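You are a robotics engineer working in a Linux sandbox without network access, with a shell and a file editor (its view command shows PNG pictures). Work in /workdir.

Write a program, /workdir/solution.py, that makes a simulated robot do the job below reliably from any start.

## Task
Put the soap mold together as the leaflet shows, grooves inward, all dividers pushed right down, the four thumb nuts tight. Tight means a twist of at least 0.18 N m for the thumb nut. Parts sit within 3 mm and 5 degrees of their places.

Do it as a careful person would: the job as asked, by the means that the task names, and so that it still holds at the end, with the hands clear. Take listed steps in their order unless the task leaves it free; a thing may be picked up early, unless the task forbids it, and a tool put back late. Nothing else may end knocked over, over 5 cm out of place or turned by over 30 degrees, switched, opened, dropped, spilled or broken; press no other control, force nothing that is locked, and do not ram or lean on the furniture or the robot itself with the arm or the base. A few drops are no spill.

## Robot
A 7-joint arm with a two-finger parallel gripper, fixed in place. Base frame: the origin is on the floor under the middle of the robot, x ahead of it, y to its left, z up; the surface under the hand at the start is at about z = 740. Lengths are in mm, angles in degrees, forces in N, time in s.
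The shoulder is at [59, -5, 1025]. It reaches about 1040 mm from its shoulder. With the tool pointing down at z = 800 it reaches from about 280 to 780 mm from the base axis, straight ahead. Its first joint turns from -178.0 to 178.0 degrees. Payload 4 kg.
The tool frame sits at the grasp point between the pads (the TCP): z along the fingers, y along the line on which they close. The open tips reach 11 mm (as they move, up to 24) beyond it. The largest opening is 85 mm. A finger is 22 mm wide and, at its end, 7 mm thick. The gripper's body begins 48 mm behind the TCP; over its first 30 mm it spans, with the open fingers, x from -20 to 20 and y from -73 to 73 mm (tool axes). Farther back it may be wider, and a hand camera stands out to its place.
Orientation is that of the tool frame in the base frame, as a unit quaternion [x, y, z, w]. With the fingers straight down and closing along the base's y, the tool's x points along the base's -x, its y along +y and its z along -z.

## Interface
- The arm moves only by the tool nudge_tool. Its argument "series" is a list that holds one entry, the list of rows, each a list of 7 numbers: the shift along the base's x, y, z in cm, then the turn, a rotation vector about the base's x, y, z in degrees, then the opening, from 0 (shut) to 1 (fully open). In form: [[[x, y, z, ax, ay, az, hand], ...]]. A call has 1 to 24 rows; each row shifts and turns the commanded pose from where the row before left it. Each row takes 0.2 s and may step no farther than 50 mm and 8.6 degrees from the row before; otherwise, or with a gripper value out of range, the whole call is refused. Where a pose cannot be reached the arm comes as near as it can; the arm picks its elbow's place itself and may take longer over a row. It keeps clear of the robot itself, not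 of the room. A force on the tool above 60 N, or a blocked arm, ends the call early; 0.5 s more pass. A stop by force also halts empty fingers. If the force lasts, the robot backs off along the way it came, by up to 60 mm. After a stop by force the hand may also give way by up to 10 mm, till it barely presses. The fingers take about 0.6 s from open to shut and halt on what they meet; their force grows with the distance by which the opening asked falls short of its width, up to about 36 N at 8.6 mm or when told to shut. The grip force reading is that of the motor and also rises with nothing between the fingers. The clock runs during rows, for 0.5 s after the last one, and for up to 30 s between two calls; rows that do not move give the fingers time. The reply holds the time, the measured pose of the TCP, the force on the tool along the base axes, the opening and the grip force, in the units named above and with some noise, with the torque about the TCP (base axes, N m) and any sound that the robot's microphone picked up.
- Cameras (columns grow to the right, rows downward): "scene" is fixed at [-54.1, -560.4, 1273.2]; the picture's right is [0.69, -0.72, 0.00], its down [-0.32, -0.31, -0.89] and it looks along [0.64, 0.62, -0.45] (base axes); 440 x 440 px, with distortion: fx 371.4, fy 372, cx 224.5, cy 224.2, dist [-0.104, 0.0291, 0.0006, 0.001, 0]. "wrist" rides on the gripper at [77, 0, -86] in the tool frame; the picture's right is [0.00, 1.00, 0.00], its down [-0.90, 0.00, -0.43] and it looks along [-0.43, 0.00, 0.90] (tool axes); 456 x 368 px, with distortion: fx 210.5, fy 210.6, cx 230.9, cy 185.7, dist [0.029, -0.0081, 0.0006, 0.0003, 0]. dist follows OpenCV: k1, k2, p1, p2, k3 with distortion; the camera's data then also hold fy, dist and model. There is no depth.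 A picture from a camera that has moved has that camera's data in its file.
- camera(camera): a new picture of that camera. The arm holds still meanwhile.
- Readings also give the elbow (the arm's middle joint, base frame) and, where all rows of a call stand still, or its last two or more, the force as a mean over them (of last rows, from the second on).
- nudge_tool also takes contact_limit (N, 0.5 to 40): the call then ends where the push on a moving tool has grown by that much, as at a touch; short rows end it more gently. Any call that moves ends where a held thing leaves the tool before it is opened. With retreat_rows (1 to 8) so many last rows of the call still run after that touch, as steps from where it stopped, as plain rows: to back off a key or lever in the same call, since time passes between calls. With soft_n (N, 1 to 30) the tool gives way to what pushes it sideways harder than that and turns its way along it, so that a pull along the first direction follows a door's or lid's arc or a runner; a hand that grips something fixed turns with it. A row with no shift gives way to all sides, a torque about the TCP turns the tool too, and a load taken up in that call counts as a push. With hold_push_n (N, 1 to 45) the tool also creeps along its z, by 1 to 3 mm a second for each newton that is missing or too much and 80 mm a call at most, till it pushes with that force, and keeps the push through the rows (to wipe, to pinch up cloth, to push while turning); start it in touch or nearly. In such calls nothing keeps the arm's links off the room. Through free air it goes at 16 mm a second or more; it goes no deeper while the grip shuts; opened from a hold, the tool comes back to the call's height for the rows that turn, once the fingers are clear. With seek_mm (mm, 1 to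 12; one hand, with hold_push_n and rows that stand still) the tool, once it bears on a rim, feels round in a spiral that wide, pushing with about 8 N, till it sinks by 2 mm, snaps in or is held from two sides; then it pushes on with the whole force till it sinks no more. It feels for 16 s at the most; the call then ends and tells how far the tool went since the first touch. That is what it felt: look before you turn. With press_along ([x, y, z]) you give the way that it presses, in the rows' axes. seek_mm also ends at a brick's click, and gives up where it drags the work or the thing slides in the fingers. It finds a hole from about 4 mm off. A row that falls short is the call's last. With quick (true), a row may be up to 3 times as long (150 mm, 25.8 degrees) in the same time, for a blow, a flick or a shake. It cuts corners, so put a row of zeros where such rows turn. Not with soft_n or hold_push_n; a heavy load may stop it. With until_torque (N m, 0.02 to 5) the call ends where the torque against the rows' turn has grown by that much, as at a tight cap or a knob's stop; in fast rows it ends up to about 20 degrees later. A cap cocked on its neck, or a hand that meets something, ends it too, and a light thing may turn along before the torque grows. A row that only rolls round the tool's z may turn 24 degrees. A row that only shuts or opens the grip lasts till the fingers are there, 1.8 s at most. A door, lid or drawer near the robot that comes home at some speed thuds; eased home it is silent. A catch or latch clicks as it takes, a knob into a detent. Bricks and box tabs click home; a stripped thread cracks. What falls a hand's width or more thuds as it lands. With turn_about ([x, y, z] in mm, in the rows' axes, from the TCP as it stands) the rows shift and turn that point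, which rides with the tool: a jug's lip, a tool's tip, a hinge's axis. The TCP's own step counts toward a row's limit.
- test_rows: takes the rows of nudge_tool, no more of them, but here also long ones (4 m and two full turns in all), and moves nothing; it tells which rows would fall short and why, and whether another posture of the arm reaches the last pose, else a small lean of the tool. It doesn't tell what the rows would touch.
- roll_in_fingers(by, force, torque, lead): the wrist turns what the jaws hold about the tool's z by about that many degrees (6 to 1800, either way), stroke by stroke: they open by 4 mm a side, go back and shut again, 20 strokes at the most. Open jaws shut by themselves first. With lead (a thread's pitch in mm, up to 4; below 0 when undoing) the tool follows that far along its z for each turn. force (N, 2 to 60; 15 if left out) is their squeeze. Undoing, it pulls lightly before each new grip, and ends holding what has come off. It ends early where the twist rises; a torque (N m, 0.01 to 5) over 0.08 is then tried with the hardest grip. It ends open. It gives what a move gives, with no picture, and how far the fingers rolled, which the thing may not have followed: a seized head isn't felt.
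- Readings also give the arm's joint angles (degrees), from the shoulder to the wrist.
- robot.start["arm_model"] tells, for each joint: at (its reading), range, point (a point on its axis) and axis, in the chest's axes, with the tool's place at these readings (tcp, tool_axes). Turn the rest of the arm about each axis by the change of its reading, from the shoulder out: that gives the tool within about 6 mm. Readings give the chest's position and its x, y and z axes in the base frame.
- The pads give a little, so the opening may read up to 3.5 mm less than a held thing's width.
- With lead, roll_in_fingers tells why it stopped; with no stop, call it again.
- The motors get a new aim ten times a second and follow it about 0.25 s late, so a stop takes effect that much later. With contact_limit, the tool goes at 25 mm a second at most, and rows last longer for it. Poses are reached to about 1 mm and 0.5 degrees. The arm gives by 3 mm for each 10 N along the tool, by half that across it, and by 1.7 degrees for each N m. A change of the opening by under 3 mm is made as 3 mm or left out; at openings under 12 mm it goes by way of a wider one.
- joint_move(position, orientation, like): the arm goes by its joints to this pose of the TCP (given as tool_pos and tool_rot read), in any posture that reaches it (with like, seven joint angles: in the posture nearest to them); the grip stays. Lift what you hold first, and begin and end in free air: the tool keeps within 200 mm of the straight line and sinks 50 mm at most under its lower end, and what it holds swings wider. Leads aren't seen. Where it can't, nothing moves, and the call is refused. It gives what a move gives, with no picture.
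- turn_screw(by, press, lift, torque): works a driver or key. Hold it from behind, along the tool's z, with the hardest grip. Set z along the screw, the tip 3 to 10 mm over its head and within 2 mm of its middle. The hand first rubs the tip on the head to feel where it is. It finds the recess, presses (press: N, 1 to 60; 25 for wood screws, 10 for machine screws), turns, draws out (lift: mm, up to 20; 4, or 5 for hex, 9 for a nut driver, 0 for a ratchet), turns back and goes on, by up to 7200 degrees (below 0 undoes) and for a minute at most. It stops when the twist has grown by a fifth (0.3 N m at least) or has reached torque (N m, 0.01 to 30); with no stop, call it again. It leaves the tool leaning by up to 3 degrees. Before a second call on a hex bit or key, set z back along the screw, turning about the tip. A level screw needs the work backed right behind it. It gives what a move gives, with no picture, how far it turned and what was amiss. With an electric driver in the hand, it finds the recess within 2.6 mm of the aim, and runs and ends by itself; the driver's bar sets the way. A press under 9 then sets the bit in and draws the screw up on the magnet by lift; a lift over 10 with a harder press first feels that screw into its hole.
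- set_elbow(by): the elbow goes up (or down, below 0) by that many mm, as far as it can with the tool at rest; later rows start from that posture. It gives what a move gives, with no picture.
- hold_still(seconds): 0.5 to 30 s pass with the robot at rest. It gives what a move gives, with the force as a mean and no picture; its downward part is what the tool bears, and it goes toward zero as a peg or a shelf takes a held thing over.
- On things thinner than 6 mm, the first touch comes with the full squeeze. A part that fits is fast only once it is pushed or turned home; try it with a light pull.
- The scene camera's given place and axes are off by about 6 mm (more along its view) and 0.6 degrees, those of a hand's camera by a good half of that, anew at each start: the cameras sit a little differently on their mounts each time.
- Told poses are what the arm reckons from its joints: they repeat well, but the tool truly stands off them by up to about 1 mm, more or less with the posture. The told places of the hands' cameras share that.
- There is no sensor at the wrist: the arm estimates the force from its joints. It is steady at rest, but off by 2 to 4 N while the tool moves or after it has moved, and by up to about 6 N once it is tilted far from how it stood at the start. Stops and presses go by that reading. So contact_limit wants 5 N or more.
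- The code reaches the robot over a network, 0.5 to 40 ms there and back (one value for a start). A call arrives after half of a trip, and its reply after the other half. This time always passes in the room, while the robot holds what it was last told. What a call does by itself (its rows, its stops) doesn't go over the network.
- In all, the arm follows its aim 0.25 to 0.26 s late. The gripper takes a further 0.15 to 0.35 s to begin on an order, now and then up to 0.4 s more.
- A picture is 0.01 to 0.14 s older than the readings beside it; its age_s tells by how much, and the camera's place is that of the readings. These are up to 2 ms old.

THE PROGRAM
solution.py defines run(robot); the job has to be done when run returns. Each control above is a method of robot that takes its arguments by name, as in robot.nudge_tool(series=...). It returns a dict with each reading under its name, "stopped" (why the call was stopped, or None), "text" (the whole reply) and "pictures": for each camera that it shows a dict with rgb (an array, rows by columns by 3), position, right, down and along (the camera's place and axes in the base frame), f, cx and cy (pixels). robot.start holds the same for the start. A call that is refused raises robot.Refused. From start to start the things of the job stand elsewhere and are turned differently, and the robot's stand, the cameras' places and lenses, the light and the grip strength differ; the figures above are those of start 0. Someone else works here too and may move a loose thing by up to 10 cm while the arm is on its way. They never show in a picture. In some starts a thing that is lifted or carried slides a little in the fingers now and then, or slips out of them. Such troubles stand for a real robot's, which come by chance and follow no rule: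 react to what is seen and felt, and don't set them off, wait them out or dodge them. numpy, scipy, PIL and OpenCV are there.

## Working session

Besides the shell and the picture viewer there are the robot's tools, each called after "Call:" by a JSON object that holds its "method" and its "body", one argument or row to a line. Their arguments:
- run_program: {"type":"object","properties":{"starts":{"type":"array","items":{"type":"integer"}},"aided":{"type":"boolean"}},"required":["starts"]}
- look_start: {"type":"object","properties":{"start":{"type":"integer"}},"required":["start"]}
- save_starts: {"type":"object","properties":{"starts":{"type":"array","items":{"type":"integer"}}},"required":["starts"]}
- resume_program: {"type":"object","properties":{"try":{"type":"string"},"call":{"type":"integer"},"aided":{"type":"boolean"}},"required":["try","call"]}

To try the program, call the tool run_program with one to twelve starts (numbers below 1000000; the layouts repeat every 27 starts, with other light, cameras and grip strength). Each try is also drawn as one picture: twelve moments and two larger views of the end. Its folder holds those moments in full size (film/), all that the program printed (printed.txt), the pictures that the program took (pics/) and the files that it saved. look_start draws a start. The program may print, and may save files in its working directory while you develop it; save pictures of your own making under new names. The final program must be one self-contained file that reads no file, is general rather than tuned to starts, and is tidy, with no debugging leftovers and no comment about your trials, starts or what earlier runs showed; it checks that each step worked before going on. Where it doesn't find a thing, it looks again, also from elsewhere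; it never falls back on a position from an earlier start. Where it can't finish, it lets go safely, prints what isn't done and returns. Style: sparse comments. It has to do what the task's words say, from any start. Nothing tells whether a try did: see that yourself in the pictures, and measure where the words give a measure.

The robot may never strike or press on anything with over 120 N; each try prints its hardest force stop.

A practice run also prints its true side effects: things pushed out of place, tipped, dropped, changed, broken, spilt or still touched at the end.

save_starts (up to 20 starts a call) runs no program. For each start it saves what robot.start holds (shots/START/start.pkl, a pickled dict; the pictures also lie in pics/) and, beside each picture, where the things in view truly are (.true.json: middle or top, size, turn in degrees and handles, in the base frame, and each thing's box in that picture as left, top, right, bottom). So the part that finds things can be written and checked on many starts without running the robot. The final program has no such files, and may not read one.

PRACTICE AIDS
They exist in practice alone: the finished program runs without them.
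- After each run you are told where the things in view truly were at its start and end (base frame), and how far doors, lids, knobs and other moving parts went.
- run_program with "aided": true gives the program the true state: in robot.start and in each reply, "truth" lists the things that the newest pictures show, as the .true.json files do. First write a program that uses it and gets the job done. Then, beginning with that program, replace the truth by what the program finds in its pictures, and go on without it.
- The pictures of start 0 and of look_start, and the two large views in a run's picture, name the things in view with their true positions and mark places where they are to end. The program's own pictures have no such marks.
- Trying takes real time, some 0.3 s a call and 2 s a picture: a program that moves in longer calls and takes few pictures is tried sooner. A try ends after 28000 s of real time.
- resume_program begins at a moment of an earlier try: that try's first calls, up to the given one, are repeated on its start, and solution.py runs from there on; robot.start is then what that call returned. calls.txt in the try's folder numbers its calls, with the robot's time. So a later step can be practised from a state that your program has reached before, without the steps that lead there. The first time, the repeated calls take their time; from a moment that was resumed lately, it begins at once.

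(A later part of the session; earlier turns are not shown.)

```bash
cd /workdir && wc -l src/*.py && ls dev && ls | head -50
```

```text
   68 src/00_head.py
  145 src/10_shapes.py
  185 src/20_vision.py
  191 src/30_search.py
  138 src/40_arm.py
   72 src/45_grasp.py
  817 src/50_job.py
 1616 total
a4.py
crop.py
dbg.py
draw.py
e1.py
e2.py
e3.py
e4.py
e5.py
e6.py
e7.py
e8.py
env.py
ev.sh
kin.py
last.sh
lib0.py
lib1.py
m0.py
m1.py
m2.py
m3.py
mk.sh
mont.py
pk.py
st.py
sub.py
t1.py
t10.py
t11.py
t12.py
t13.py
t14.py
t15.py
t16.py
t17.py
t18.py
t19.py
t2.py
t20.py
t21.py
t3.py
t4.py
t5.py
t6.py
t7.py
t8.py
t9.py
vw.py
x0.npy
__pycache__
dev
pics
runs
shots
solution.py
src
src_013
src_014
src_017
start0
v
```

```bash
cd /workdir && cat src/00_head.py src/10_shapes.py src/20_vision.py
```

```text
"""Assembles the soap mold: sides, ends, long dividers, cross dividers, battens, thumb nuts.

Parts are found with the wrist camera by fitting their edge models. Lengths are in mm, angles in
degrees, poses are 4 x 4 matrices in the base frame.
"""
from itertools import product

import cv2
import numpy as np
from scipy.ndimage import gaussian_filter1d
from scipy.spatial.transform import Rotation

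X, Y, Z = np.eye(3)


def turn(vector):
    return Rotation.from_rotvec(np.asarray(vector, float), degrees=True).as_matrix()


def rotvec(R):
    return Rotation.from_matrix(R[:3, :3]).as_rotvec(degrees=True)


def pose(p=(0, 0, 0), R=np.eye(3)):
    T = np.eye(4)
    T[:3, :3], T[:3, 3] = R, p
    return T


def flat(x, y, z, yaw=0.0):
    return pose((x, y, z), turn(Z * yaw))


def inv(T):
    return pose(-T[:3, :3].T @ T[:3, 3], T[:3, :3].T)


def apply(T, points):
    return np.asarray(points, float) @ T[:3, :3].T + T[:3, 3]


def shifted(T, by):
    return pose(T[:3, 3] + by, T[:3, :3])


def heading(v):
    return float(np.degrees(np.arctan2(v[1], v[0])))


def yaw_of(T):
    return heading(T[:3, 0])


def tilt_of(T):
    return float(np.degrees(np.arccos(np.clip(T[2, 2], -1, 1))))


def wrap(angle):
    return (angle + 180) % 360 - 180


def norm(v):
    return float(np.linalg.norm(v))


def unit(v):
    return v / np.maximum(np.linalg.norm(v, axis=-1, keepdims=True), 1e-9)


# ---------------------------------------------------------------- shapes
# A part's origin is the middle of its underside; x runs along it and its grooves face +y.

TABLE_Z, BOARD_Z = 740.0, 749.0
BASE_H, WALL_H, BATTEN_H, NUT_H = 18.0, 45.0, 10.0, 15.0
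STUD_X, STUD_Y, STUD_TOP = 129.5, 92.0, 88.0
STUD_STEPS = np.array([STUD_TOP, 69.0])
END_X, LONG_Y, CROSS_X = 115.3, 28.0, 56.0
NUT_R, COLLAR_R, COLLAR_H = 13.7, 7.8, 4.2
LINER = (220.4, 164.4)
STUDS = [(sx * STUD_X, sy * STUD_Y) for sx in (-1, 1) for sy in (-1, 1)]


class Shape:
    """Points on a part's edges with their directions, and boxes that stand for its bulk."""

    def __init__(self, name, length, width, height):
        self.name, self.length, self.width, self.height = name, length, width, height
        self.points, self.tangents = np.zeros((0, 3)), np.zeros((0, 3))
        self.tags, self.boxes, self.barrels = np.zeros(0, 'U6'), np.zeros((0, 2, 3)), []

    def add(self, points, tangents, tag):
        self.points = np.vstack([self.points, points])
        self.tangents = np.vstack([self.tangents, tangents])
        self.tags = np.append(self.tags, [tag] * len(points))

    def line(self, a, b, tag):
        a, b = np.array(a, float), np.array(b, float)
        size = norm(b - a)
        count = max(2, int(size / 2 if size < 12 else 3 + size / 5))
        margin = min(1.5, 0.35 * size) / size
        self.add(a + np.linspace(margin, 1 - margin, count)[:, None] * (b - a),
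                 np.tile((b - a) / size, (count, 1)), tag)

    def loop(self, corners, z, tag):
        for a, b in zip(corners, corners[1:] + corners[:1]):
            self.line((*a, z), (*b, z), tag)

    def circle(self, x, y, z, radius, count, tag):
        a = np.arange(count) * 2 * np.pi / count
        self.add(np.c_[x + radius * np.cos(a), y + radius * np.sin(a), 0 * a + z],
                 np.c_[-np.sin(a), np.cos(a), 0 * a], tag)

    def prism(self, corners, height):
        self.loop(corners, height, 'top')
        self.loop(corners, 0.0, 'foot')
        for c in corners:
            self.line((*c, 0), (*c, height), 'post')

    def box(self, x0, x1, y0, y1, z0, z1):
        self.boxes = np.r_[self.boxes, [[[x0, y0, z0], [x1, y1, z1]]]]


def rectangle(length, width):
    x, y = length / 2, width / 2
    return [(-x, -y), (x, -y), (x, y), (-x, y)]


def spans(length, gaps, gap):
    cuts = [-length / 2] + [g + s * gap / 2 for g in gaps for s in (-1, 1)] + [length / 2]
    return list(zip(cuts[::2], cuts[1::2]))


def grooved_board(name, length, width, at, groove, depth, hole=0.0, hole_at=STUD_X):
    s, y = Shape(name, length, width, WALL_H), width / 2
    corners = rectangle(length, width)[:3]
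    for g in (at, -at):
        corners += [(g + groove / 2, y), (g + groove / 2, y - depth),
                    (g - groove / 2, y - depth), (g - groove / 2, y)]
    s.prism(corners + [(-length / 2, y)], WALL_H)
    s.box(-length / 2, length / 2, -y, y - depth, 0, WALL_H)
    for a, b in spans(length, (-at, at), groove):
        s.box(a, b, -y, y, 0, WALL_H)
    for x in (-hole_at, hole_at) if hole else ():
        s.circle(x, 0, WALL_H, hole / 2, 16, 'hole')
    return s


def divider(name, length, slots, upward, slot=4.6, width=4.0):
    s, y, half = Shape(name, length, width, WALL_H), width / 2, WALL_H / 2
    cut, whole = (WALL_H, 0.0) if upward else (0.0, WALL_H)
    s.loop(rectangle(length, width), whole, 'foot' if upward else 'top')
    s.box(-length / 2, length / 2, -y, y, min(whole, half), max(whole, half))
    for a, b in spans(length, slots, slot):
        corners = [(a, -y), (b, -y), (b, y), (a, y)]
        s.loop(corners, cut, 'top' if upward else 'foot')
        s.box(a, b, -y, y, 0, WALL_H)
        for c in corners:
            s.line((*c, cut), (*c, whole if abs(c[0]) == length / 2 else half), 'post')
    return s


def batten_shape(hole=8.0, hole_at=STUD_Y, length=204.0, width=34.0):
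    s = Shape('batten', length, width, BATTEN_H)
    s.prism(rectangle(length, width), BATTEN_H)
    s.box(-length / 2, length / 2, -width / 2, width / 2, 0, BATTEN_H)
    for x in (-hole_at, hole_at):
        s.circle(x, 0, BATTEN_H, hole / 2, 16, 'hole')
    return s


def base_shape(liner=LINER, liner_z=BASE_H + 0.2, stud_x=STUD_X, stud_y=STUD_Y, top=STUD_TOP):
    s = Shape('base', 300.0, 204.0, BASE_H)
    s.prism(rectangle(300.0, 204.0), BASE_H)
    s.box(-150, 150, -102, 102, 0, BASE_H)
    s.loop(rectangle(*liner), liner_z, 'liner')
    s.barrels = [(sx * stud_x, sy * stud_y, 3.0, top - 24, top - 3) for sx in (-1, 1) for sy in (-1, 1)]
    return s


def nut_shape(hole=3.0):
    s = Shape('nut', 2 * NUT_R, 2 * NUT_R, NUT_H)
    for z, radius in ((0, hole), (0, COLLAR_R), (COLLAR_H, COLLAR_R), (COLLAR_H, NUT_R), (NUT_H, NUT_R), (NUT_H, hole)):
        s.circle(0, 0, z, radius, 6 + int(2 * radius), 'rim')
    s.barrels = [(0, 0, NUT_R, COLLAR_H + 1.5, NUT_H - 1.5)]
    for a in np.radians([15, 30, 45, 60, 75]):
        for radius, z0, z1 in ((COLLAR_R, 0, COLLAR_H + 0.2), (NUT_R, COLLAR_H, NUT_H)):
            s.box(-radius * np.cos(a), radius * np.cos(a), -radius * np.sin(a), radius * np.sin(a), z0, z1)
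    return s


def blocks(name, boxes):
    s = Shape(name, 0, 0, 0)
    for x0, x1, y0, y1, z0, z1 in boxes:
        s.box(x0, x1, y0, y1, z0, z1)
        s.loop([(x0, y0), (x1, y0), (x1, y1), (x0, y1)], z1, 'top')
    return s


# in the frame of the board's top, whose y points away from the robot
BOARD = blocks('board', [(-440, 440, -170, 170, TABLE_Z - BOARD_Z, 0)])
RACKS = blocks('racks', [(x0, x1, s * y - 8, s * y + 8, 0, 13) for x0, x1, y in ((180, 372, 68), (-375, -290, 60))
                         for s in (-1, 1)])
RACK_SLOTS = {'end': (-355, -310), 'long divider': (200, 238), 'cross divider': (276, 314, 352)}
TABLE_AREA = (-560, -222, 600, 195)
POSTS = blocks('studs', [(x - 3, x + 3, y - 3, y + 3, 0, STUD_TOP) for x, y in STUDS])
BASE = base_shape()
SIDE = grooved_board('side', 300.0, 20.0, END_X, 11.2, 5.0, hole=8.0)
END = grooved_board('end', 173.0, 10.0, LONG_Y, 5.0, 3.5)
LONG = divider('long divider', 226.0, (-CROSS_X, 0, CROSS_X), True)
CROSS = divider('cross divider', 162.0, (-LONG_Y, LONG_Y), False)
BATTEN = batten_shape()
NUT = nut_shape()


# ---------------------------------------------------------------- edge fitting

VIEW_ERROR = np.array([0.3, 0.3, 0.3, 0.05, 0.05, 0.05])
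FIXED = np.zeros(6)


def tip_length(opening):
    """How far the fingertips reach beyond the TCP at this opening."""
    return float(np.interp(opening, [0, 20, 40, 60, 85], [24.3, 23.6, 21.8, 18.4, 11.0]))


def gripper_shape(opening):
    s, y, tip = Shape('gripper', 0, 0, 0), opening / 2, tip_length(opening)
    for side in (-1, 1):
        s.box(-13.5, 13.5, *sorted((side * (y - 1.5), side * (y + 11))), -50, tip + 2)
        s.box(-13.5, 13.5, *sorted((side * (y - 1.5), side * (y + 19))), -50, tip - 12)
        s.box(-22, 22, *sorted((side * (y - 6), side * 85)), -100, tip - 36)
    s.box(-22, 22, -55, 55, -120, -46)
    return s


class Part:
    def __init__(self, shape, T):
        self.shape, self.T = shape, T
        self.support, self.seen, self.spread = 0.0, 0, np.full(6, np.inf)
        self.merit, self.slack = 0.0, FIXED


class View:
    """A wrist picture, taken with the hand at `hand` and the camera at `mount` on the hand."""

    def __init__(self, picture, hand, opening, mount):
        self.hand, self.mount, self.carried = hand, mount, []
        self.focal = np.array([picture['f'], picture.get('fy', picture['f'])])
        self.centre = np.array([picture['cx'], picture['cy']])
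        self.dist = np.array(picture.get('dist', np.zeros(5)), float)
        self.rgb = np.asarray(picture['rgb'], np.float32)
        self.gripper = gripper_shape(opening)
        self.soft = cv2.GaussianBlur(self.rgb, (3, 3), 0.6)

    @property
    def eye(self):
        return self.hand @ self.mount

    def project(self, points):
        """Pixels of these points, and which of them lie in the picture."""
        c = apply(inv(self.eye), points)
        depth = np.maximum(c[..., 2], 1.0)
        x, y = np.clip(c[..., 0] / depth, -1.5, 1.5), np.clip(c[..., 1] / depth, -1.5, 1.5)
        k1, k2, p1, p2, k3 = self.dist
        r = x * x + y * y
        g = 1 + r * (k1 + r * (k2 + r * k3))
        uv = np.stack([x * g + 2 * p1 * x * y + p2 * (r + 2 * x * x),
                       y * g + p1 * (r + 2 * y * y) + 2 * p2 * x * y], -1) * self.focal + self.centre
        size = np.array(self.rgb.shape[1::-1])
        return uv, (c[..., 2] > 25) & (uv > 4).all(-1) & (uv < size - 5).all(-1)

    def hidden(self, points, parts):
        eye, out = self.eye[:3, 3], np.zeros(len(points), bool)
        for shape, T in [(p.shape, p.T) for p in parts + self.carried] + [(self.gripper, self.hand)] if len(points) else ():
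            start, ends = (eye - T[:3, 3]) @ T[:3, :3], (points - T[:3, 3]) @ T[:3, :3]
            low, high = shape.boxes[:, 0] + 0.1, shape.boxes[:, 1] - 0.1
            if ((np.maximum(start, ends.max(0)) < low.min(0)) | (np.minimum(start, ends.min(0)) > high.max(0))).any():
                continue
            ray = (ends - start + 1e-9).T[:, None]
            a, b = (low - start).T[..., None] / ray, (high - start).T[..., None] / ray
            enter, leave = np.minimum(a, b).max(0), np.maximum(a, b).min(0)
            out |= ((enter < leave) & (enter < 1) & (leave > 0)).any(0)
        return out

    def colours(self, points, parts):
        """The colours at those of the points that are in sight."""
        uv, seen = self.project(points)
        u, v = np.round(uv[seen & ~self.hidden(points, parts)]).astype(int).T
        return self.soft[v, u]

    def outline(self, part, scene):
        """The part's visible edge points: own coordinates, directions, pixels and pixel normals."""
        s, eye = part.shape, apply(inv(part.T), self.eye[:3, 3])
        points, tangents = [s.points], [s.tangents]
        for x, y, radius, z0, z1 in s.barrels:
            across = np.cross(unit(np.array([x - eye[0], y - eye[1], 0])), Z) * radius
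            axis = np.linspace((x, y, z0), (x, y, z1), 6)
            points += [axis - across, axis + across]
            tangents += [np.tile(Z, (12, 1))]
        points, tangents = np.vstack(points), np.vstack(tangents)
        world = apply(part.T, points)
        uv, keep = self.project(world)
        keep[keep] = ~self.hidden(world[keep], [part] + [p for p in scene if p is not part])
        points, tangents, uv = points[keep], tangents[keep], uv[keep]
        along = self.project(apply(part.T, points + 0.2 * tangents))[0] - uv
        keep = np.linalg.norm(along, axis=1) > 0.03
        return points[keep], tangents[keep], uv[keep], unit(along[keep])[:, ::-1] * [1, -1]

    def edges(self, uv, normal, reach):
        """Offset and relative strength of the colour edge nearest to each pixel along its normal."""
        steps = np.arange(-reach - 2, reach + 2.01, 0.5)
        along = normal[:, ::-1] * [-1, 1]
        profile = 0
        for side in (-1, 0, 1):
            at = (uv + side * along)[:, None] + normal[:, None] * steps[:, None]
            profile = profile + cv2.remap(self.rgb, at.astype(np.float32), None, cv2.INTER_CUBIC,
                                          borderMode=cv2.BORDER_REPLICATE) / 3
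        slope = 2 * np.linalg.norm(gaussian_filter1d(profile, 1.3, axis=1, order=1, mode='nearest'), axis=2)
        peak = (slope >= np.roll(slope, 1, 1)) & (slope > np.roll(slope, -1, 1)) & (np.abs(steps) <= reach)
        merit = np.minimum(slope, 30) * peak * np.exp(-(steps / reach) ** 2)
        i, k = np.clip(merit.argmax(1), 1, len(steps) - 2), np.arange(len(uv))
        a, b, c = slope[k, i - 1], slope[k, i], slope[k, i + 1]
        offset = steps[i] + 0.25 * np.clip((a - c) / np.minimum(a - 2 * b + c, -1e-6), -1, 1)
        return offset, b * peak[k, i] / (3 + 0.02 * profile[k, i].mean(1))


def crowded(uv, normal):
    """Edge points that lie too near to a parallel edge to be told from it."""
    d = uv[:, None] - uv[None]
    across = np.abs((d * normal[:, None]).sum(2))
    return ((across > 0.5) & (across < 2.8) & ((d ** 2).sum(2) < 36) & (np.abs(normal @ normal.T) > 0.98)).any(1)


def twist(x):
    return pose(x[:3], turn(x[3:]))


def untwist(T):
    return np.r_[T[:3, 3], rotvec(T)]


def lever(gradient, points):
    return np.c_[gradient, np.radians(np.cross(points, gradient))]


def fit(views, parts, slack, scene=(), reaches=(6, 4, 2.5, 2, 1.5, 1.5), view_error=VIEW_ERROR, mount_error=FIXED):
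    """Moves the parts (and the views, a little) until the model edges lie on the pictures' edges.

    slack holds the deviations to expect of a part along and about its own axes. With mount_error
    the camera's mount, which all views share, is corrected as well.
    """
    scene = list(parts) + [p for p in scene if p not in parts]
    n, m = len(parts), len(views)
    sigma = np.r_[np.broadcast_to(slack, (n, 6)).ravel(), np.tile(view_error, m), mount_error] + 1e-4
    first, told, mount = [p.T for p in parts], [v.hand for v in views], views[0].mount
    told_mount = mount.copy()
    for reach in reaches:
        found = []
        for j, view in enumerate(views):
            for i, part in enumerate(parts):
                points, tangents, uv, normal = view.outline(part, scene)
                if len(points):
                    offset, strength = view.edges(uv, normal, reach)
                    found.append((i, j, points, np.abs(tangents).argmax(1), normal, uv + normal * offset[:, None],
                                  np.where(crowded(uv, normal), 0.1, 1), strength))
        for _ in range(3):
            state = np.concatenate([untwist(inv(a) @ p.T) for a, p in zip(first, parts)]
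                                   + [untwist(inv(a) @ v.hand) for a, v in zip(told, views)]
                                   + [untwist(inv(told_mount) @ mount)])
            H, g = np.diag(sigma ** -2), state / sigma ** 2
            seen, good = np.zeros((n, 3)), np.zeros((n, 3))
            for i, j, points, axis, normal, edge, weight, strength in found:
                view, T = views[j], parts[i].T
                world = apply(T, points)
                miss = ((view.project(world)[0] - edge) * normal).sum(1)
                c = apply(inv(view.eye), world)
                slope = np.c_[normal, -(normal * c[:, :2]).sum(1) / c[:, 2]] * view.focal[0] / c[:, 2:]
                out = slope @ view.eye[:3, :3].T
                J = np.c_[lever(out @ T[:3, :3], points),
                          -lever(out @ view.hand[:3, :3], apply(inv(view.hand), world)), -lever(slope, c)]
                w = weight * np.clip(strength - 0.6, 0, 1.5) / (1 + (miss / max(0.3, reach / 4)) ** 2) ** 2 / 0.24
                at = np.r_[6 * i:6 * i + 6, 6 * (n + j):6 * (n + j) + 6, 6 * (n + m):6 * (n + m) + 6]
                H[np.ix_(at, at)] += J.T @ (J * w[:, None])
                g[at] += J.T @ (w * miss)
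                seen[i] += np.bincount(axis, weight, 3)
                good[i] += np.bincount(axis, weight * (np.abs(miss) < 0.75) * (strength > 0.8), 3)
            step = -np.linalg.solve(H, g).reshape(-1, 6)
            mount[:] = mount @ twist(step[-1])
            for part, x in zip(parts, step):
                part.T = part.T @ twist(x)
            for view, x in zip(views, step[n:]):
                view.hand = view.hand @ twist(x)
    spread = np.sqrt(np.diag(np.linalg.inv(H))).reshape(-1, 6)
    for i, part in enumerate(parts):
        share = np.sqrt(seen[i]) + 1e-6
        part.seen, part.spread = int(seen[i].sum()), spread[i]
        part.support = float((good[i] / share).sum() / share.sum())
```

```bash
cd /workdir && cat src/30_search.py src/40_arm.py src/45_grasp.py
```

```text
# ---------------------------------------------------------------- searching

CELL = 2.0
WORK_AREA = (280.0, -600.0, 960.0, 800.0)
# log(green / red), log(blue / green), least and greatest brightness
COLOURS = {BASE: (-0.02, -0.04, 150, 999), SIDE: (-0.38, -0.47, 45, 170), END: (-0.38, -0.47, 45, 170),
           LONG: (-0.01, -0.03, 110, 999), CROSS: (0.16, 0.07, 70, 999), BATTEN: (-0.28, -0.23, 25, 190),
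           NUT: (0.0, 0.0, 0, 100)}


def likeness(rgb, shape):
    warm, yellow, darkest, lightest = COLOURS[shape]
    r, g, b = cv2.split(cv2.log(rgb + 4))
    light = rgb.mean(2)
    return (np.exp(-((g - r - warm) / 0.16) ** 2 - ((b - g - yellow) / 0.18) ** 2)
            * np.clip(np.minimum(light - darkest, lightest - light) / 20 + 1, 0, 1))


class Plan:
    """The views laid into one level plane: where they agree on edges and on a part's colour."""

    def __init__(self, views, shape, z, area):
        self.corner = np.array(area[:2])
        x, y = np.meshgrid(*[np.arange(a, b, 4 * CELL) + 2 * CELL for a, b in zip(area, area[2:])], indexing='ij')
        grid, size = np.stack([x, y, 0 * x + z], -1), (4 * x.shape[1], 4 * x.shape[0])
        total, count = np.zeros((3, *size[::-1]), np.float32), 1e-3
        for view in views:
            uv, seen = view.project(grid)
            seen[seen] = ~view.hidden(grid[seen], [])
            if not seen.any():
                continue
            seen = cv2.resize(seen.astype(np.float32), size) > 0.9
            rgb = cv2.remap(view.soft, cv2.resize(uv.astype(np.float32), size), None, cv2.INTER_LINEAR)
            gx, gy = (cv2.Sobel(cv2.log(rgb + 12), -1, *d, scale=1 / 8) for d in ((0, 1), (1, 0)))
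            xx, yy, xy = (cv2.GaussianBlur(cv2.transform(m, np.ones((1, 3))), (3, 3), 0)
                          for m in (gx * gx, gy * gy, gx * gy))
            total += np.array([(yy - xx) / (xx + yy + 0.004), -2 * xy / (xx + yy + 0.004), likeness(rgb, shape)]) * seen
            count = count + seen.astype(np.float32)
        self.margin = int((shape.length / 2 + 30) / CELL)
        self.cos, self.sin, self.colour = np.pad(total / count, [(0, 0)] + [(self.margin,) * 2] * 2, 'edge')
        self.size = total.shape[1:]

    def mean(self, layer, offsets):
        """For each cell, the mean of the layer at these offsets from it."""
        out = np.zeros(self.size, np.float32)
        for i, j in np.round(np.asarray(offsets) / CELL).astype(int) + self.margin:
            out += layer[i:i + self.size[0], j:j + self.size[1]]
        return out / len(offsets)

    def peaks(self, score, count, least, apart):
        for _ in range(count):
            cell = np.unravel_index(score.argmax(), score.shape)
            if score[cell] < least:
                return
            yield cell, self.corner + (np.array(cell) + 0.5) * CELL
            cv2.circle(score, (int(cell[1]), int(cell[0])), int(apart / CELL), 0, -1)

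    def rectangles(self, length, width, count):
        """Middles and headings of the best matches to a rectangle."""
        along, across = np.linspace(-0.5, 0.5, 10) * (length - 8), np.array([-0.3, 0.3]) * width
        flanks = [(u, s * width / 2) for u in along for s in (-1, 1)]
        tips = [(s * length / 2, v) for v in across for s in (-1, 1)]
        beyond = [(s * (length / 2 + 10), v) for v in across for s in (-1, 1)]
        face = [(u, across[i % 2] * (width > 8)) for i, u in enumerate(along)]
        best, yaws = np.zeros(self.size, np.float32), np.zeros(self.size, np.float32)
        for yaw in np.linspace(0, 180, int(length / 3), endpoint=False):
            R, a = turn(Z * yaw)[:2, :2].T, np.radians(2 * yaw)
            edge = self.cos * np.float32(np.cos(a)) + self.sin * np.float32(np.sin(a))
            score = (np.maximum(self.mean(edge, flanks @ R) - 0.15 * self.mean(edge, tips @ R), 0)
                     * (self.mean(self.colour, face @ R) - 0.15 * self.mean(self.colour, beyond @ R)))
            yaws[score > best] = yaw
            best = np.maximum(best, score)
        return [(*xy, yaws[cell]) for cell, xy in self.peaks(best, count, 0.12, 24)]

    def discs(self, radius, count):
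        ring = np.c_[np.cos(np.arange(12) * np.pi / 6), np.sin(np.arange(12) * np.pi / 6)]
        inside = self.mean(self.colour, np.r_[ring[::2] * 0.4 * radius, ring * 0.7 * radius])
        score = inside - 1.2 * self.mean(self.colour, ring * (radius + 12))
        return [(*xy, 0.0) for _, xy in self.peaks(score, count, 0.2, 1.7 * radius)]


HALF_TURN = flat(0, 0, 0, 180)
# rough height of the top of a loose part, and how loosely it may lie (mm and degrees)
RESTING = {SIDE: (792.0, (6, 6, 5, 2, 2, 3)), END: (793.0, (6, 6, 4, 1.5, 1.5, 3)),
           LONG: (794.0, (6, 3, 2, 1, 1, 3)), CROSS: (794.0, (6, 3, 2, 1, 1, 3)),
           BATTEN: (755.0, (8, 8, 6, 12, 4, 4)), NUT: (760.0, (5, 5, 6, 20, 20, 0))}


def around(point, reach):
    return (point[0] - reach, point[1] - reach, point[0] + reach, point[1] + reach)


def middle(part):
    return apply(part.T, (0, 0, part.shape.height / 2))


def gap(points, part):
    """Distances of these points from the part's bulk."""
    local, boxes = apply(inv(part.T), points)[..., None, :], part.shape.boxes
    return np.linalg.norm(np.maximum(np.maximum(boxes[:, 0] - local, local - boxes[:, 1]), 0), axis=-1).min(-1)


def overlap(a, b):
    spine = np.linspace((-0.45, 0, 0.5), (0.45, 0, 0.5), 15) * (a.shape.length, 0, a.shape.height)
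    return (gap(apply(a.T, spine), b) < 0.25 * a.shape.width + 1).sum() > 1


def nut_rests(nut, views, floor):
    """For each way in which a nut may lie about here, the pose that best fills the nut-coloured patches.

    Gives that pose, its slack and a merit.
    """
    centre, half, play = middle(nut), 24, 12
    cells = np.moveaxis(np.mgrid[-half - play:half + play + 1, -half - play:half + play + 1, 0:1][..., 0], 0, -1) + centre
    patches = []
    for view in views:
        uv, seen = view.project(cells)
        seen[seen] = ~view.hidden(cells[seen], [])
        if seen[half + play, half + play]:
            rgb = cv2.remap(view.soft, uv.astype(np.float32), None, cv2.INTER_LINEAR)
            patch = np.maximum(likeness(rgb, NUT), np.clip((45 - rgb.mean(2)) / 15, 0, 0.5)) - 0.5
            patches.append((view.eye[:3, 3], (patch * seen).astype(np.float32)))
    ring = np.c_[np.cos(np.arange(16) * np.pi / 8), np.sin(np.arange(16) * np.pi / 8), np.zeros(16)]
    # blur takes about a millimetre off a patch
    drums = [np.r_[ring * (r - 1) + Z * (z + 1), ring * (r - 1) + Z * (NUT_H - 1)] for r, z in ((COLLAR_R, 0), (NUT_R, COLLAR_H))]

    def match(height, way, tilt):
        T, score = pose((*centre[:2], height), turn(Z * way) @ turn(Y * tilt)) @ flat(0, 0, -NUT_H / 2), np.zeros((1, 1))
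        for eye, patch in patches:
            mask = np.zeros((2 * half + 1,) * 2, np.uint8)
            for rays in (apply(T, drum) - eye for drum in drums):
                shadow = (eye + rays * (centre[2] - eye[2]) / rays[:, 2:] - centre)[:, 1::-1] + half
                cv2.fillConvexPoly(mask, cv2.convexHull(np.int32(16 * shadow)), 1, shift=4)
            score = score + cv2.matchTemplate(patch, mask.astype(np.float32), cv2.TM_CCORR) / (len(patches) * np.pi * NUT_R ** 2)
        return score.max(), shifted(T, (*np.subtract(np.unravel_index(score.argmax(), score.shape), play), 0))

    levels = {floor(centre[:2] + 10 * r[:2]) for r in ring[::4]}
    ways = [([(z + NUT_H / 2, 0, tilt) for z in levels], (2, 2, 0.2, 0.3, 0.3, 0), 0.11) for tilt in (0, 180)]
    ways += [([(z + NUT_R - 0.3, quarter + way, 90) for z in levels for way in range(-45, 45, 15)], (0.3, 2, 2, 8, 1, 0), 0.11)
             for quarter in range(0, 360, 90)]
    ways += [([(min(levels) + 9 + tilt / 15, way, abs(over - tilt)) for tilt in (20, 42) for way in range(0, 360, 45)],
              (3, 3, 3, 15, 15, 0), 0) for over in (0, 180)]
    rests = [(*max((match(*w) for w in poses), key=lambda m: m[0]), slack, bonus) for poses, slack, bonus in ways]
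    best = max(r[0] for r in rests)
    return [(T, slack, bonus + 3 * (score - best)) for score, T, slack, bonus in rests]


def refine(part, views, scene, floor):
    """Fits a loose part, trying the ways round that a rough search can't tell apart."""
    shape, tries = part.shape, []
    starts = [(part.T @ R, RESTING[shape][1], 0) for R in [pose(), HALF_TURN][:1 + (shape in (SIDE, END))]]
    for T, slack, merit in nut_rests(part, views, floor) if shape is NUT else starts:
        tries.append(Part(shape, T))
        fit(views, tries[-1:], slack, scene, (4, 2.5, 1.5, 1.5), FIXED)
        tries[-1].slack, tries[-1].merit = slack, tries[-1].support + merit
        log('      try', describe(tries[-1]), '%.2f' % merit) if VERBOSE else 0  #DBG
    return max(tries, key=lambda p: p.merit)


def find(shape, views, area, scene, floor, count):
    """The likeliest loose parts of this shape in the area, the best first. Nothing in scene is found."""
    z = RESTING[shape][0]
    plan = Plan(views, shape, z, area)
    known = sum(p.shape is shape for p in scene)
    guesses = (plan.discs(NUT_R, count + known + 4) if shape is NUT
               else plan.rectangles(shape.length, shape.width, count + known + 3))
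    found = []
    guesses = [Part(shape, flat(x, y, z - shape.height, yaw)) for x, y, yaw in guesses]
    for rank, part in enumerate(g for g in guesses if not any(overlap(g, p) for p in scene)):
        part = refine(part, views, scene + [p for p in found if not overlap(part, p)], floor)
        part.merit = part.support - rank * (0.1 if shape is NUT else 0.02)
        log('    cand', describe(part))  #DBG
        if part.support > 0.4 and part.seen > 25 and not any(overlap(part, p) for p in scene):
            rivals = [p for p in found if overlap(part, p)]
            if all(part.merit > p.merit for p in rivals):
                found = [p for p in found if p not in rivals] + [part]
    return sorted(found, key=lambda p: -p.merit)[:count]


def merged(parts):
    """One rigid part, in the frame of the first, for parts that stand square to it."""
    whole = Shape('mold', 300.0, 204.0, STUD_TOP)
    for part in parts:
        T, s = inv(parts[0].T) @ part.T, part.shape
        whole.add(apply(T, s.points), s.tangents @ T[:3, :3].T, '')
        whole.barrels += [(*apply(T, (x, y, 0))[:2], r, z0 + T[2, 3], z1 + T[2, 3]) for x, y, r, z0, z1 in s.barrels]
        boxes = np.sort(apply(T, s.boxes), axis=1)
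        whole.boxes = np.r_[whole.boxes, boxes + [[0.3], [-0.3]]]
    return Part(whole, parts[0].T)

# ---------------------------------------------------------------- arm

DOWN = np.diag([1.0, -1.0, -1.0])
SHOULDER = np.array([60.0, 0.0, 1025.0])
UPPER_ARM, FOREARM, WRIST_TO_TCP = 420.8, 314.3, 309.5
FULL_OPENING = 85.0
ROW_UNITS = np.array([10, 10, 10, 1, 1, 1])


class Trouble(Exception):
    """A step did not work."""


class Dropped(Trouble):
    """A part has left the fingers."""


def aim(p, side=0.0, lean=0.0):
    """A hand pose pointing down with its camera toward heading `side`, leaning toward the camera."""
    return pose(p, turn(Z * side) @ turn(-Y * lean) @ DOWN)


def wrist_of(T):
    return T[:3, 3] - WRIST_TO_TCP * T[:3, 2] - SHOULDER


def lean_and_roll(T):
    """The hand's lean as a rotation vector, and its roll measured from the arm's own heading."""
    axis = np.cross(-Z, T[:3, 2])
    lean = unit(axis) * np.degrees(np.arctan2(norm(axis), -T[2, 2]))
    return lean, wrap(heading(turn(-lean) @ T[:3, 0]) - heading(wrist_of(T)))


def reachable(T, stretch=726.0):
    w = wrist_of(T)
    return 255 < norm(w) < stretch and norm(w[:2]) > 150 and abs(lean_and_roll(T)[1]) < 160


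def elbow_up(T):
    """Joint angles near those that reach T with the elbow on top."""
    w = wrist_of(T)
    d = min(norm(w), UPPER_ARM + FOREARM - 1)
    bend = 180 - np.degrees(np.arccos((UPPER_ARM ** 2 + FOREARM ** 2 - d * d) / (2 * UPPER_ARM * FOREARM)))
    raise_ = np.degrees(np.arccos((UPPER_ARM ** 2 + d * d - FOREARM ** 2) / (2 * UPPER_ARM * d)))
    upper = 90 - np.degrees(np.arcsin(w[2] / norm(w))) - raise_
    lean, roll = lean_and_roll(T)
    return [float(a) for a in (heading(w), upper, 0, bend, 0, 180 - upper - bend - norm(lean), roll)]


def difference(A, B):
    return np.r_[B[:3, 3] - A[:3, 3], rotvec(B[:3, :3] @ A[:3, :3].T)]


def between(A, B, step, angle=8.0):
    """Poses from A to B, easing in and out; the wrist never rolls through its stop."""
    (lean_a, roll_a), (lean_b, roll_b) = lean_and_roll(A), lean_and_roll(B)
    side_a, side_b = roll_a + heading(wrist_of(A)), roll_b + heading(wrist_of(B))
    size = max(norm(B[:3, 3] - A[:3, 3]) / step, (norm(lean_b - lean_a) + abs(side_b - side_a)) / angle)
    count = max(1, int(np.ceil(size)))
    paces = np.r_[0.5, np.ones(count - 1), 0.5] if count > 1 else np.ones(1)
    return [pose(A[:3, 3] + s * (B[:3, 3] - A[:3, 3]),
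                 turn(lean_a + s * (lean_b - lean_a)) @ turn(Z * (side_a + s * (side_b - side_a))) @ DOWN)
            for s in np.cumsum(paces) / paces.sum()]


class Arm:
    def __init__(self, robot):
        self.robot, self.reading = robot, robot.start
        self.asked = FULL_OPENING
        self.aimed = self.T
        picture = robot.start['pictures']['wrist']
        u, _, vt = np.linalg.svd(np.array([picture[k] for k in ('right', 'down', 'along')], float).T)
        self.mount = inv(self.T) @ pose(picture['position'], u @ vt)

    @property
    def T(self):
        return pose(self.reading['tool_pos'], Rotation.from_quat(self.reading['tool_rot']).as_matrix())

    @property
    def opening(self):
        return self.reading['grip_width']

    @property
    def force(self):
        return np.array(self.reading['contact_force'])

    def look(self):
        return View(self.robot.camera(camera='wrist')['pictures']['wrist'], self.T, self.opening, self.mount)

    def follow(self, path, **options):
        """Runs through these poses, one a row; tells why the arm was stopped, if it was."""
        for i in range(0, len(path), 24):
            rows = []
            for T in path[i:i + 24]:
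                row = np.round(difference(self.aimed, T) / ROW_UNITS, 2)
                self.aimed = pose(self.aimed[:3, 3] + 10 * row[:3], turn(row[3:]) @ self.aimed[:3, :3])
                rows.append([float(v) for v in (*row, self.asked / FULL_OPENING)])
            self.reading = self.robot.nudge_tool(series=[rows], **options)
            if self.reading['stopped']:
                self.aimed = self.T
                if 'left the tool' in self.reading['stopped']:
                    raise Dropped('a part slipped out of the fingers')
                return self.reading['stopped']
            lag = difference(self.T, self.aimed)
            if norm(lag[:3]) > 3 + norm(self.force) or norm(lag[3:]) > 1.5 + 0.1 * norm(self.force):
                log('   SHORT', lag, self.reading['text'][-200:])  #DBG
                self.aimed = self.T
                return 'the arm fell short'
        return None

    def move(self, *goals, step=45.0, **options):
        path = [self.aimed]
        for goal in goals:
            path += between(path[-1], goal, step)
        return self.follow(path[1:], **options)

    def slide(self, by, step=45.0, **options):
        return self.move(shifted(self.aimed, by), step=step, **options)

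    def grip(self, opening):
        self.asked = float(np.clip(opening, 0, FULL_OPENING))
        self.follow([self.aimed])

    def roll(self, by, torque):
        """Screws what is between the fingers; gives the angle rolled and whether it came to the torque."""
        self.reading = self.robot.roll_in_fingers(by=by, force=15, torque=torque, lead=float(np.sign(by)))
        self.aimed, self.asked = self.T, self.opening
        log('  roll', by, self.reading['fingers rolled'], self.reading['stopped'], self.T[:3, 3], lean_and_roll(self.T)[1])  #DBG
        return self.reading['fingers rolled'], 'torque' in (self.reading['stopped'] or '')

    def unfold(self, T):
        """Goes to T by the joints, into the posture with the elbow on top."""
        self.reading = self.robot.joint_move(
            position=[float(v) for v in T[:3, 3]], like=elbow_up(T),
            orientation=[float(v) for v in Rotation.from_matrix(T[:3, :3]).as_quat()])
        self.aimed = self.T if self.reading['stopped'] else T



# ---------------------------------------------------------------- grasps and viewpoints

FINGER_HALF_WIDTH = 11.0
TRAVEL_Z = 915.0
NUT_LEANS = (0, 15, 30, 45, 55, -15, -28)


def hand_bulk(opening):
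    s, y, tip = Shape('hand', 0, 0, 0), opening / 2, tip_length(opening) - 1
    for side in (-1, 1):
        s.box(-11, 11, *sorted((side * y, side * (y + 7.5))), -50, tip)
        s.box(-11, 11, *sorted((side * y, side * (y + 16))), -50, tip - 16)
        s.box(-20, 20, *sorted((side * y, side * max(52, y + 31))), -80, tip - 38)
    s.box(-20, 20, -52, 52, -80, -48)
    s.box(-46, 46, -46, 46, -200, -78)
    s.box(46, 98, -30, 30, -125, -70)
    return s


def clearance(hand, opening, parts):
    """How near the hand comes to the table and these parts."""
    bulk = Part(hand_bulk(opening), hand)
    corners = apply(hand, [(b[i, 0], b[j, 1], b[1, 2]) for b in bulk.shape.boxes for i in (0, 1) for j in (0, 1)])
    near = [p for p in parts if gap(hand[:3, 3], p) < 130]
    return min([corners[:, 2].min() - TABLE_Z] + [gap(corners, p).min() for p in near]
               + [gap(apply(p.T, p.shape.points), bulk).min() for p in near])


def grasp(shape, offset, side, lean, depth, skew=0.0):
    """The hand's pose in the part's frame, with the lowest fingertip corner `depth` under its top."""
    a, tip = np.radians(lean), tip_length(shape.width) - 1
    z = shape.height - depth + tip * np.cos(a) + FINGER_HALF_WIDTH * abs(np.sin(a))
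    back = np.tan(a) * (z - shape.height + depth / 2)
    return flat(0, 0, 0, side) @ flat(offset, 0, 0, skew) @ aim((-back, 0, z), 0, lean)


def nut_grasp(nut, way, lean, depth):
    """The hand around a nut's head, with the lowest fingertip corner `depth` under the head's middle."""
    a, sign = np.radians(abs(lean)) + 1e-6, np.copysign(1, lean)
    ahead = sign * (min(5 / np.tan(a), 2 * FINGER_HALF_WIDTH * np.cos(a)) - 5 * np.tan(a)) / 2
    corner = apply(nut.T, Z * (COLLAR_H + NUT_H) / 2) - turn(Z * way) @ (ahead, 0, depth)
    return aim(corner, way, lean) @ flat(sign * FINGER_HALF_WIDTH, 0, 1 - tip_length(NUT.width))


def unrest(grip, lean):
    """How far from upright a held nut comes to lie if let go with this lean; on its rim is halfway."""
    tilt = tilt_of(aim((0, 0, 0), 0, lean) @ grip)
    return (tilt if tilt < 58 else 100 + 4 * abs(tilt - 92)) + 0.2 * abs(lean)


def raised(T, z):
    """T lifted to z, and drawn toward the robot as far as the arm's reach demands."""
    T = shifted(T, Z * max(0.0, z - T[2, 3]))
    while norm(wrist_of(T)) > 724:
        T = shifted(T, -5 * unit(wrist_of(T) * [1, 1, 0]))
    return T


def vantage(point, eye_z, mount, leans=(25, 35, 15, 45, 5, 55, -5)):
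    """A hand pose from which the camera, at height eye_z, sees the point clear of the fingers."""
    side = 0.6 * heading(point)
    for lean in leans:
        eye = np.r_[point[:2], eye_z] - (eye_z - point[2]) * np.tan(np.radians(lean - 14)) * (turn(Z * side) @ X)
        T = aim((0, 0, 0), side, lean)
        T = shifted(T, eye - T[:3, :3] @ mount[:3, 3])
        if reachable(T):
            return T
    if norm(point[:2]) > 500:
        return raised(aim(np.r_[point[:2], eye_z - 110], side, max(leans)), 0)
    return aim(np.r_[360 * unit(point[:2]), eye_z - 90], side)
```

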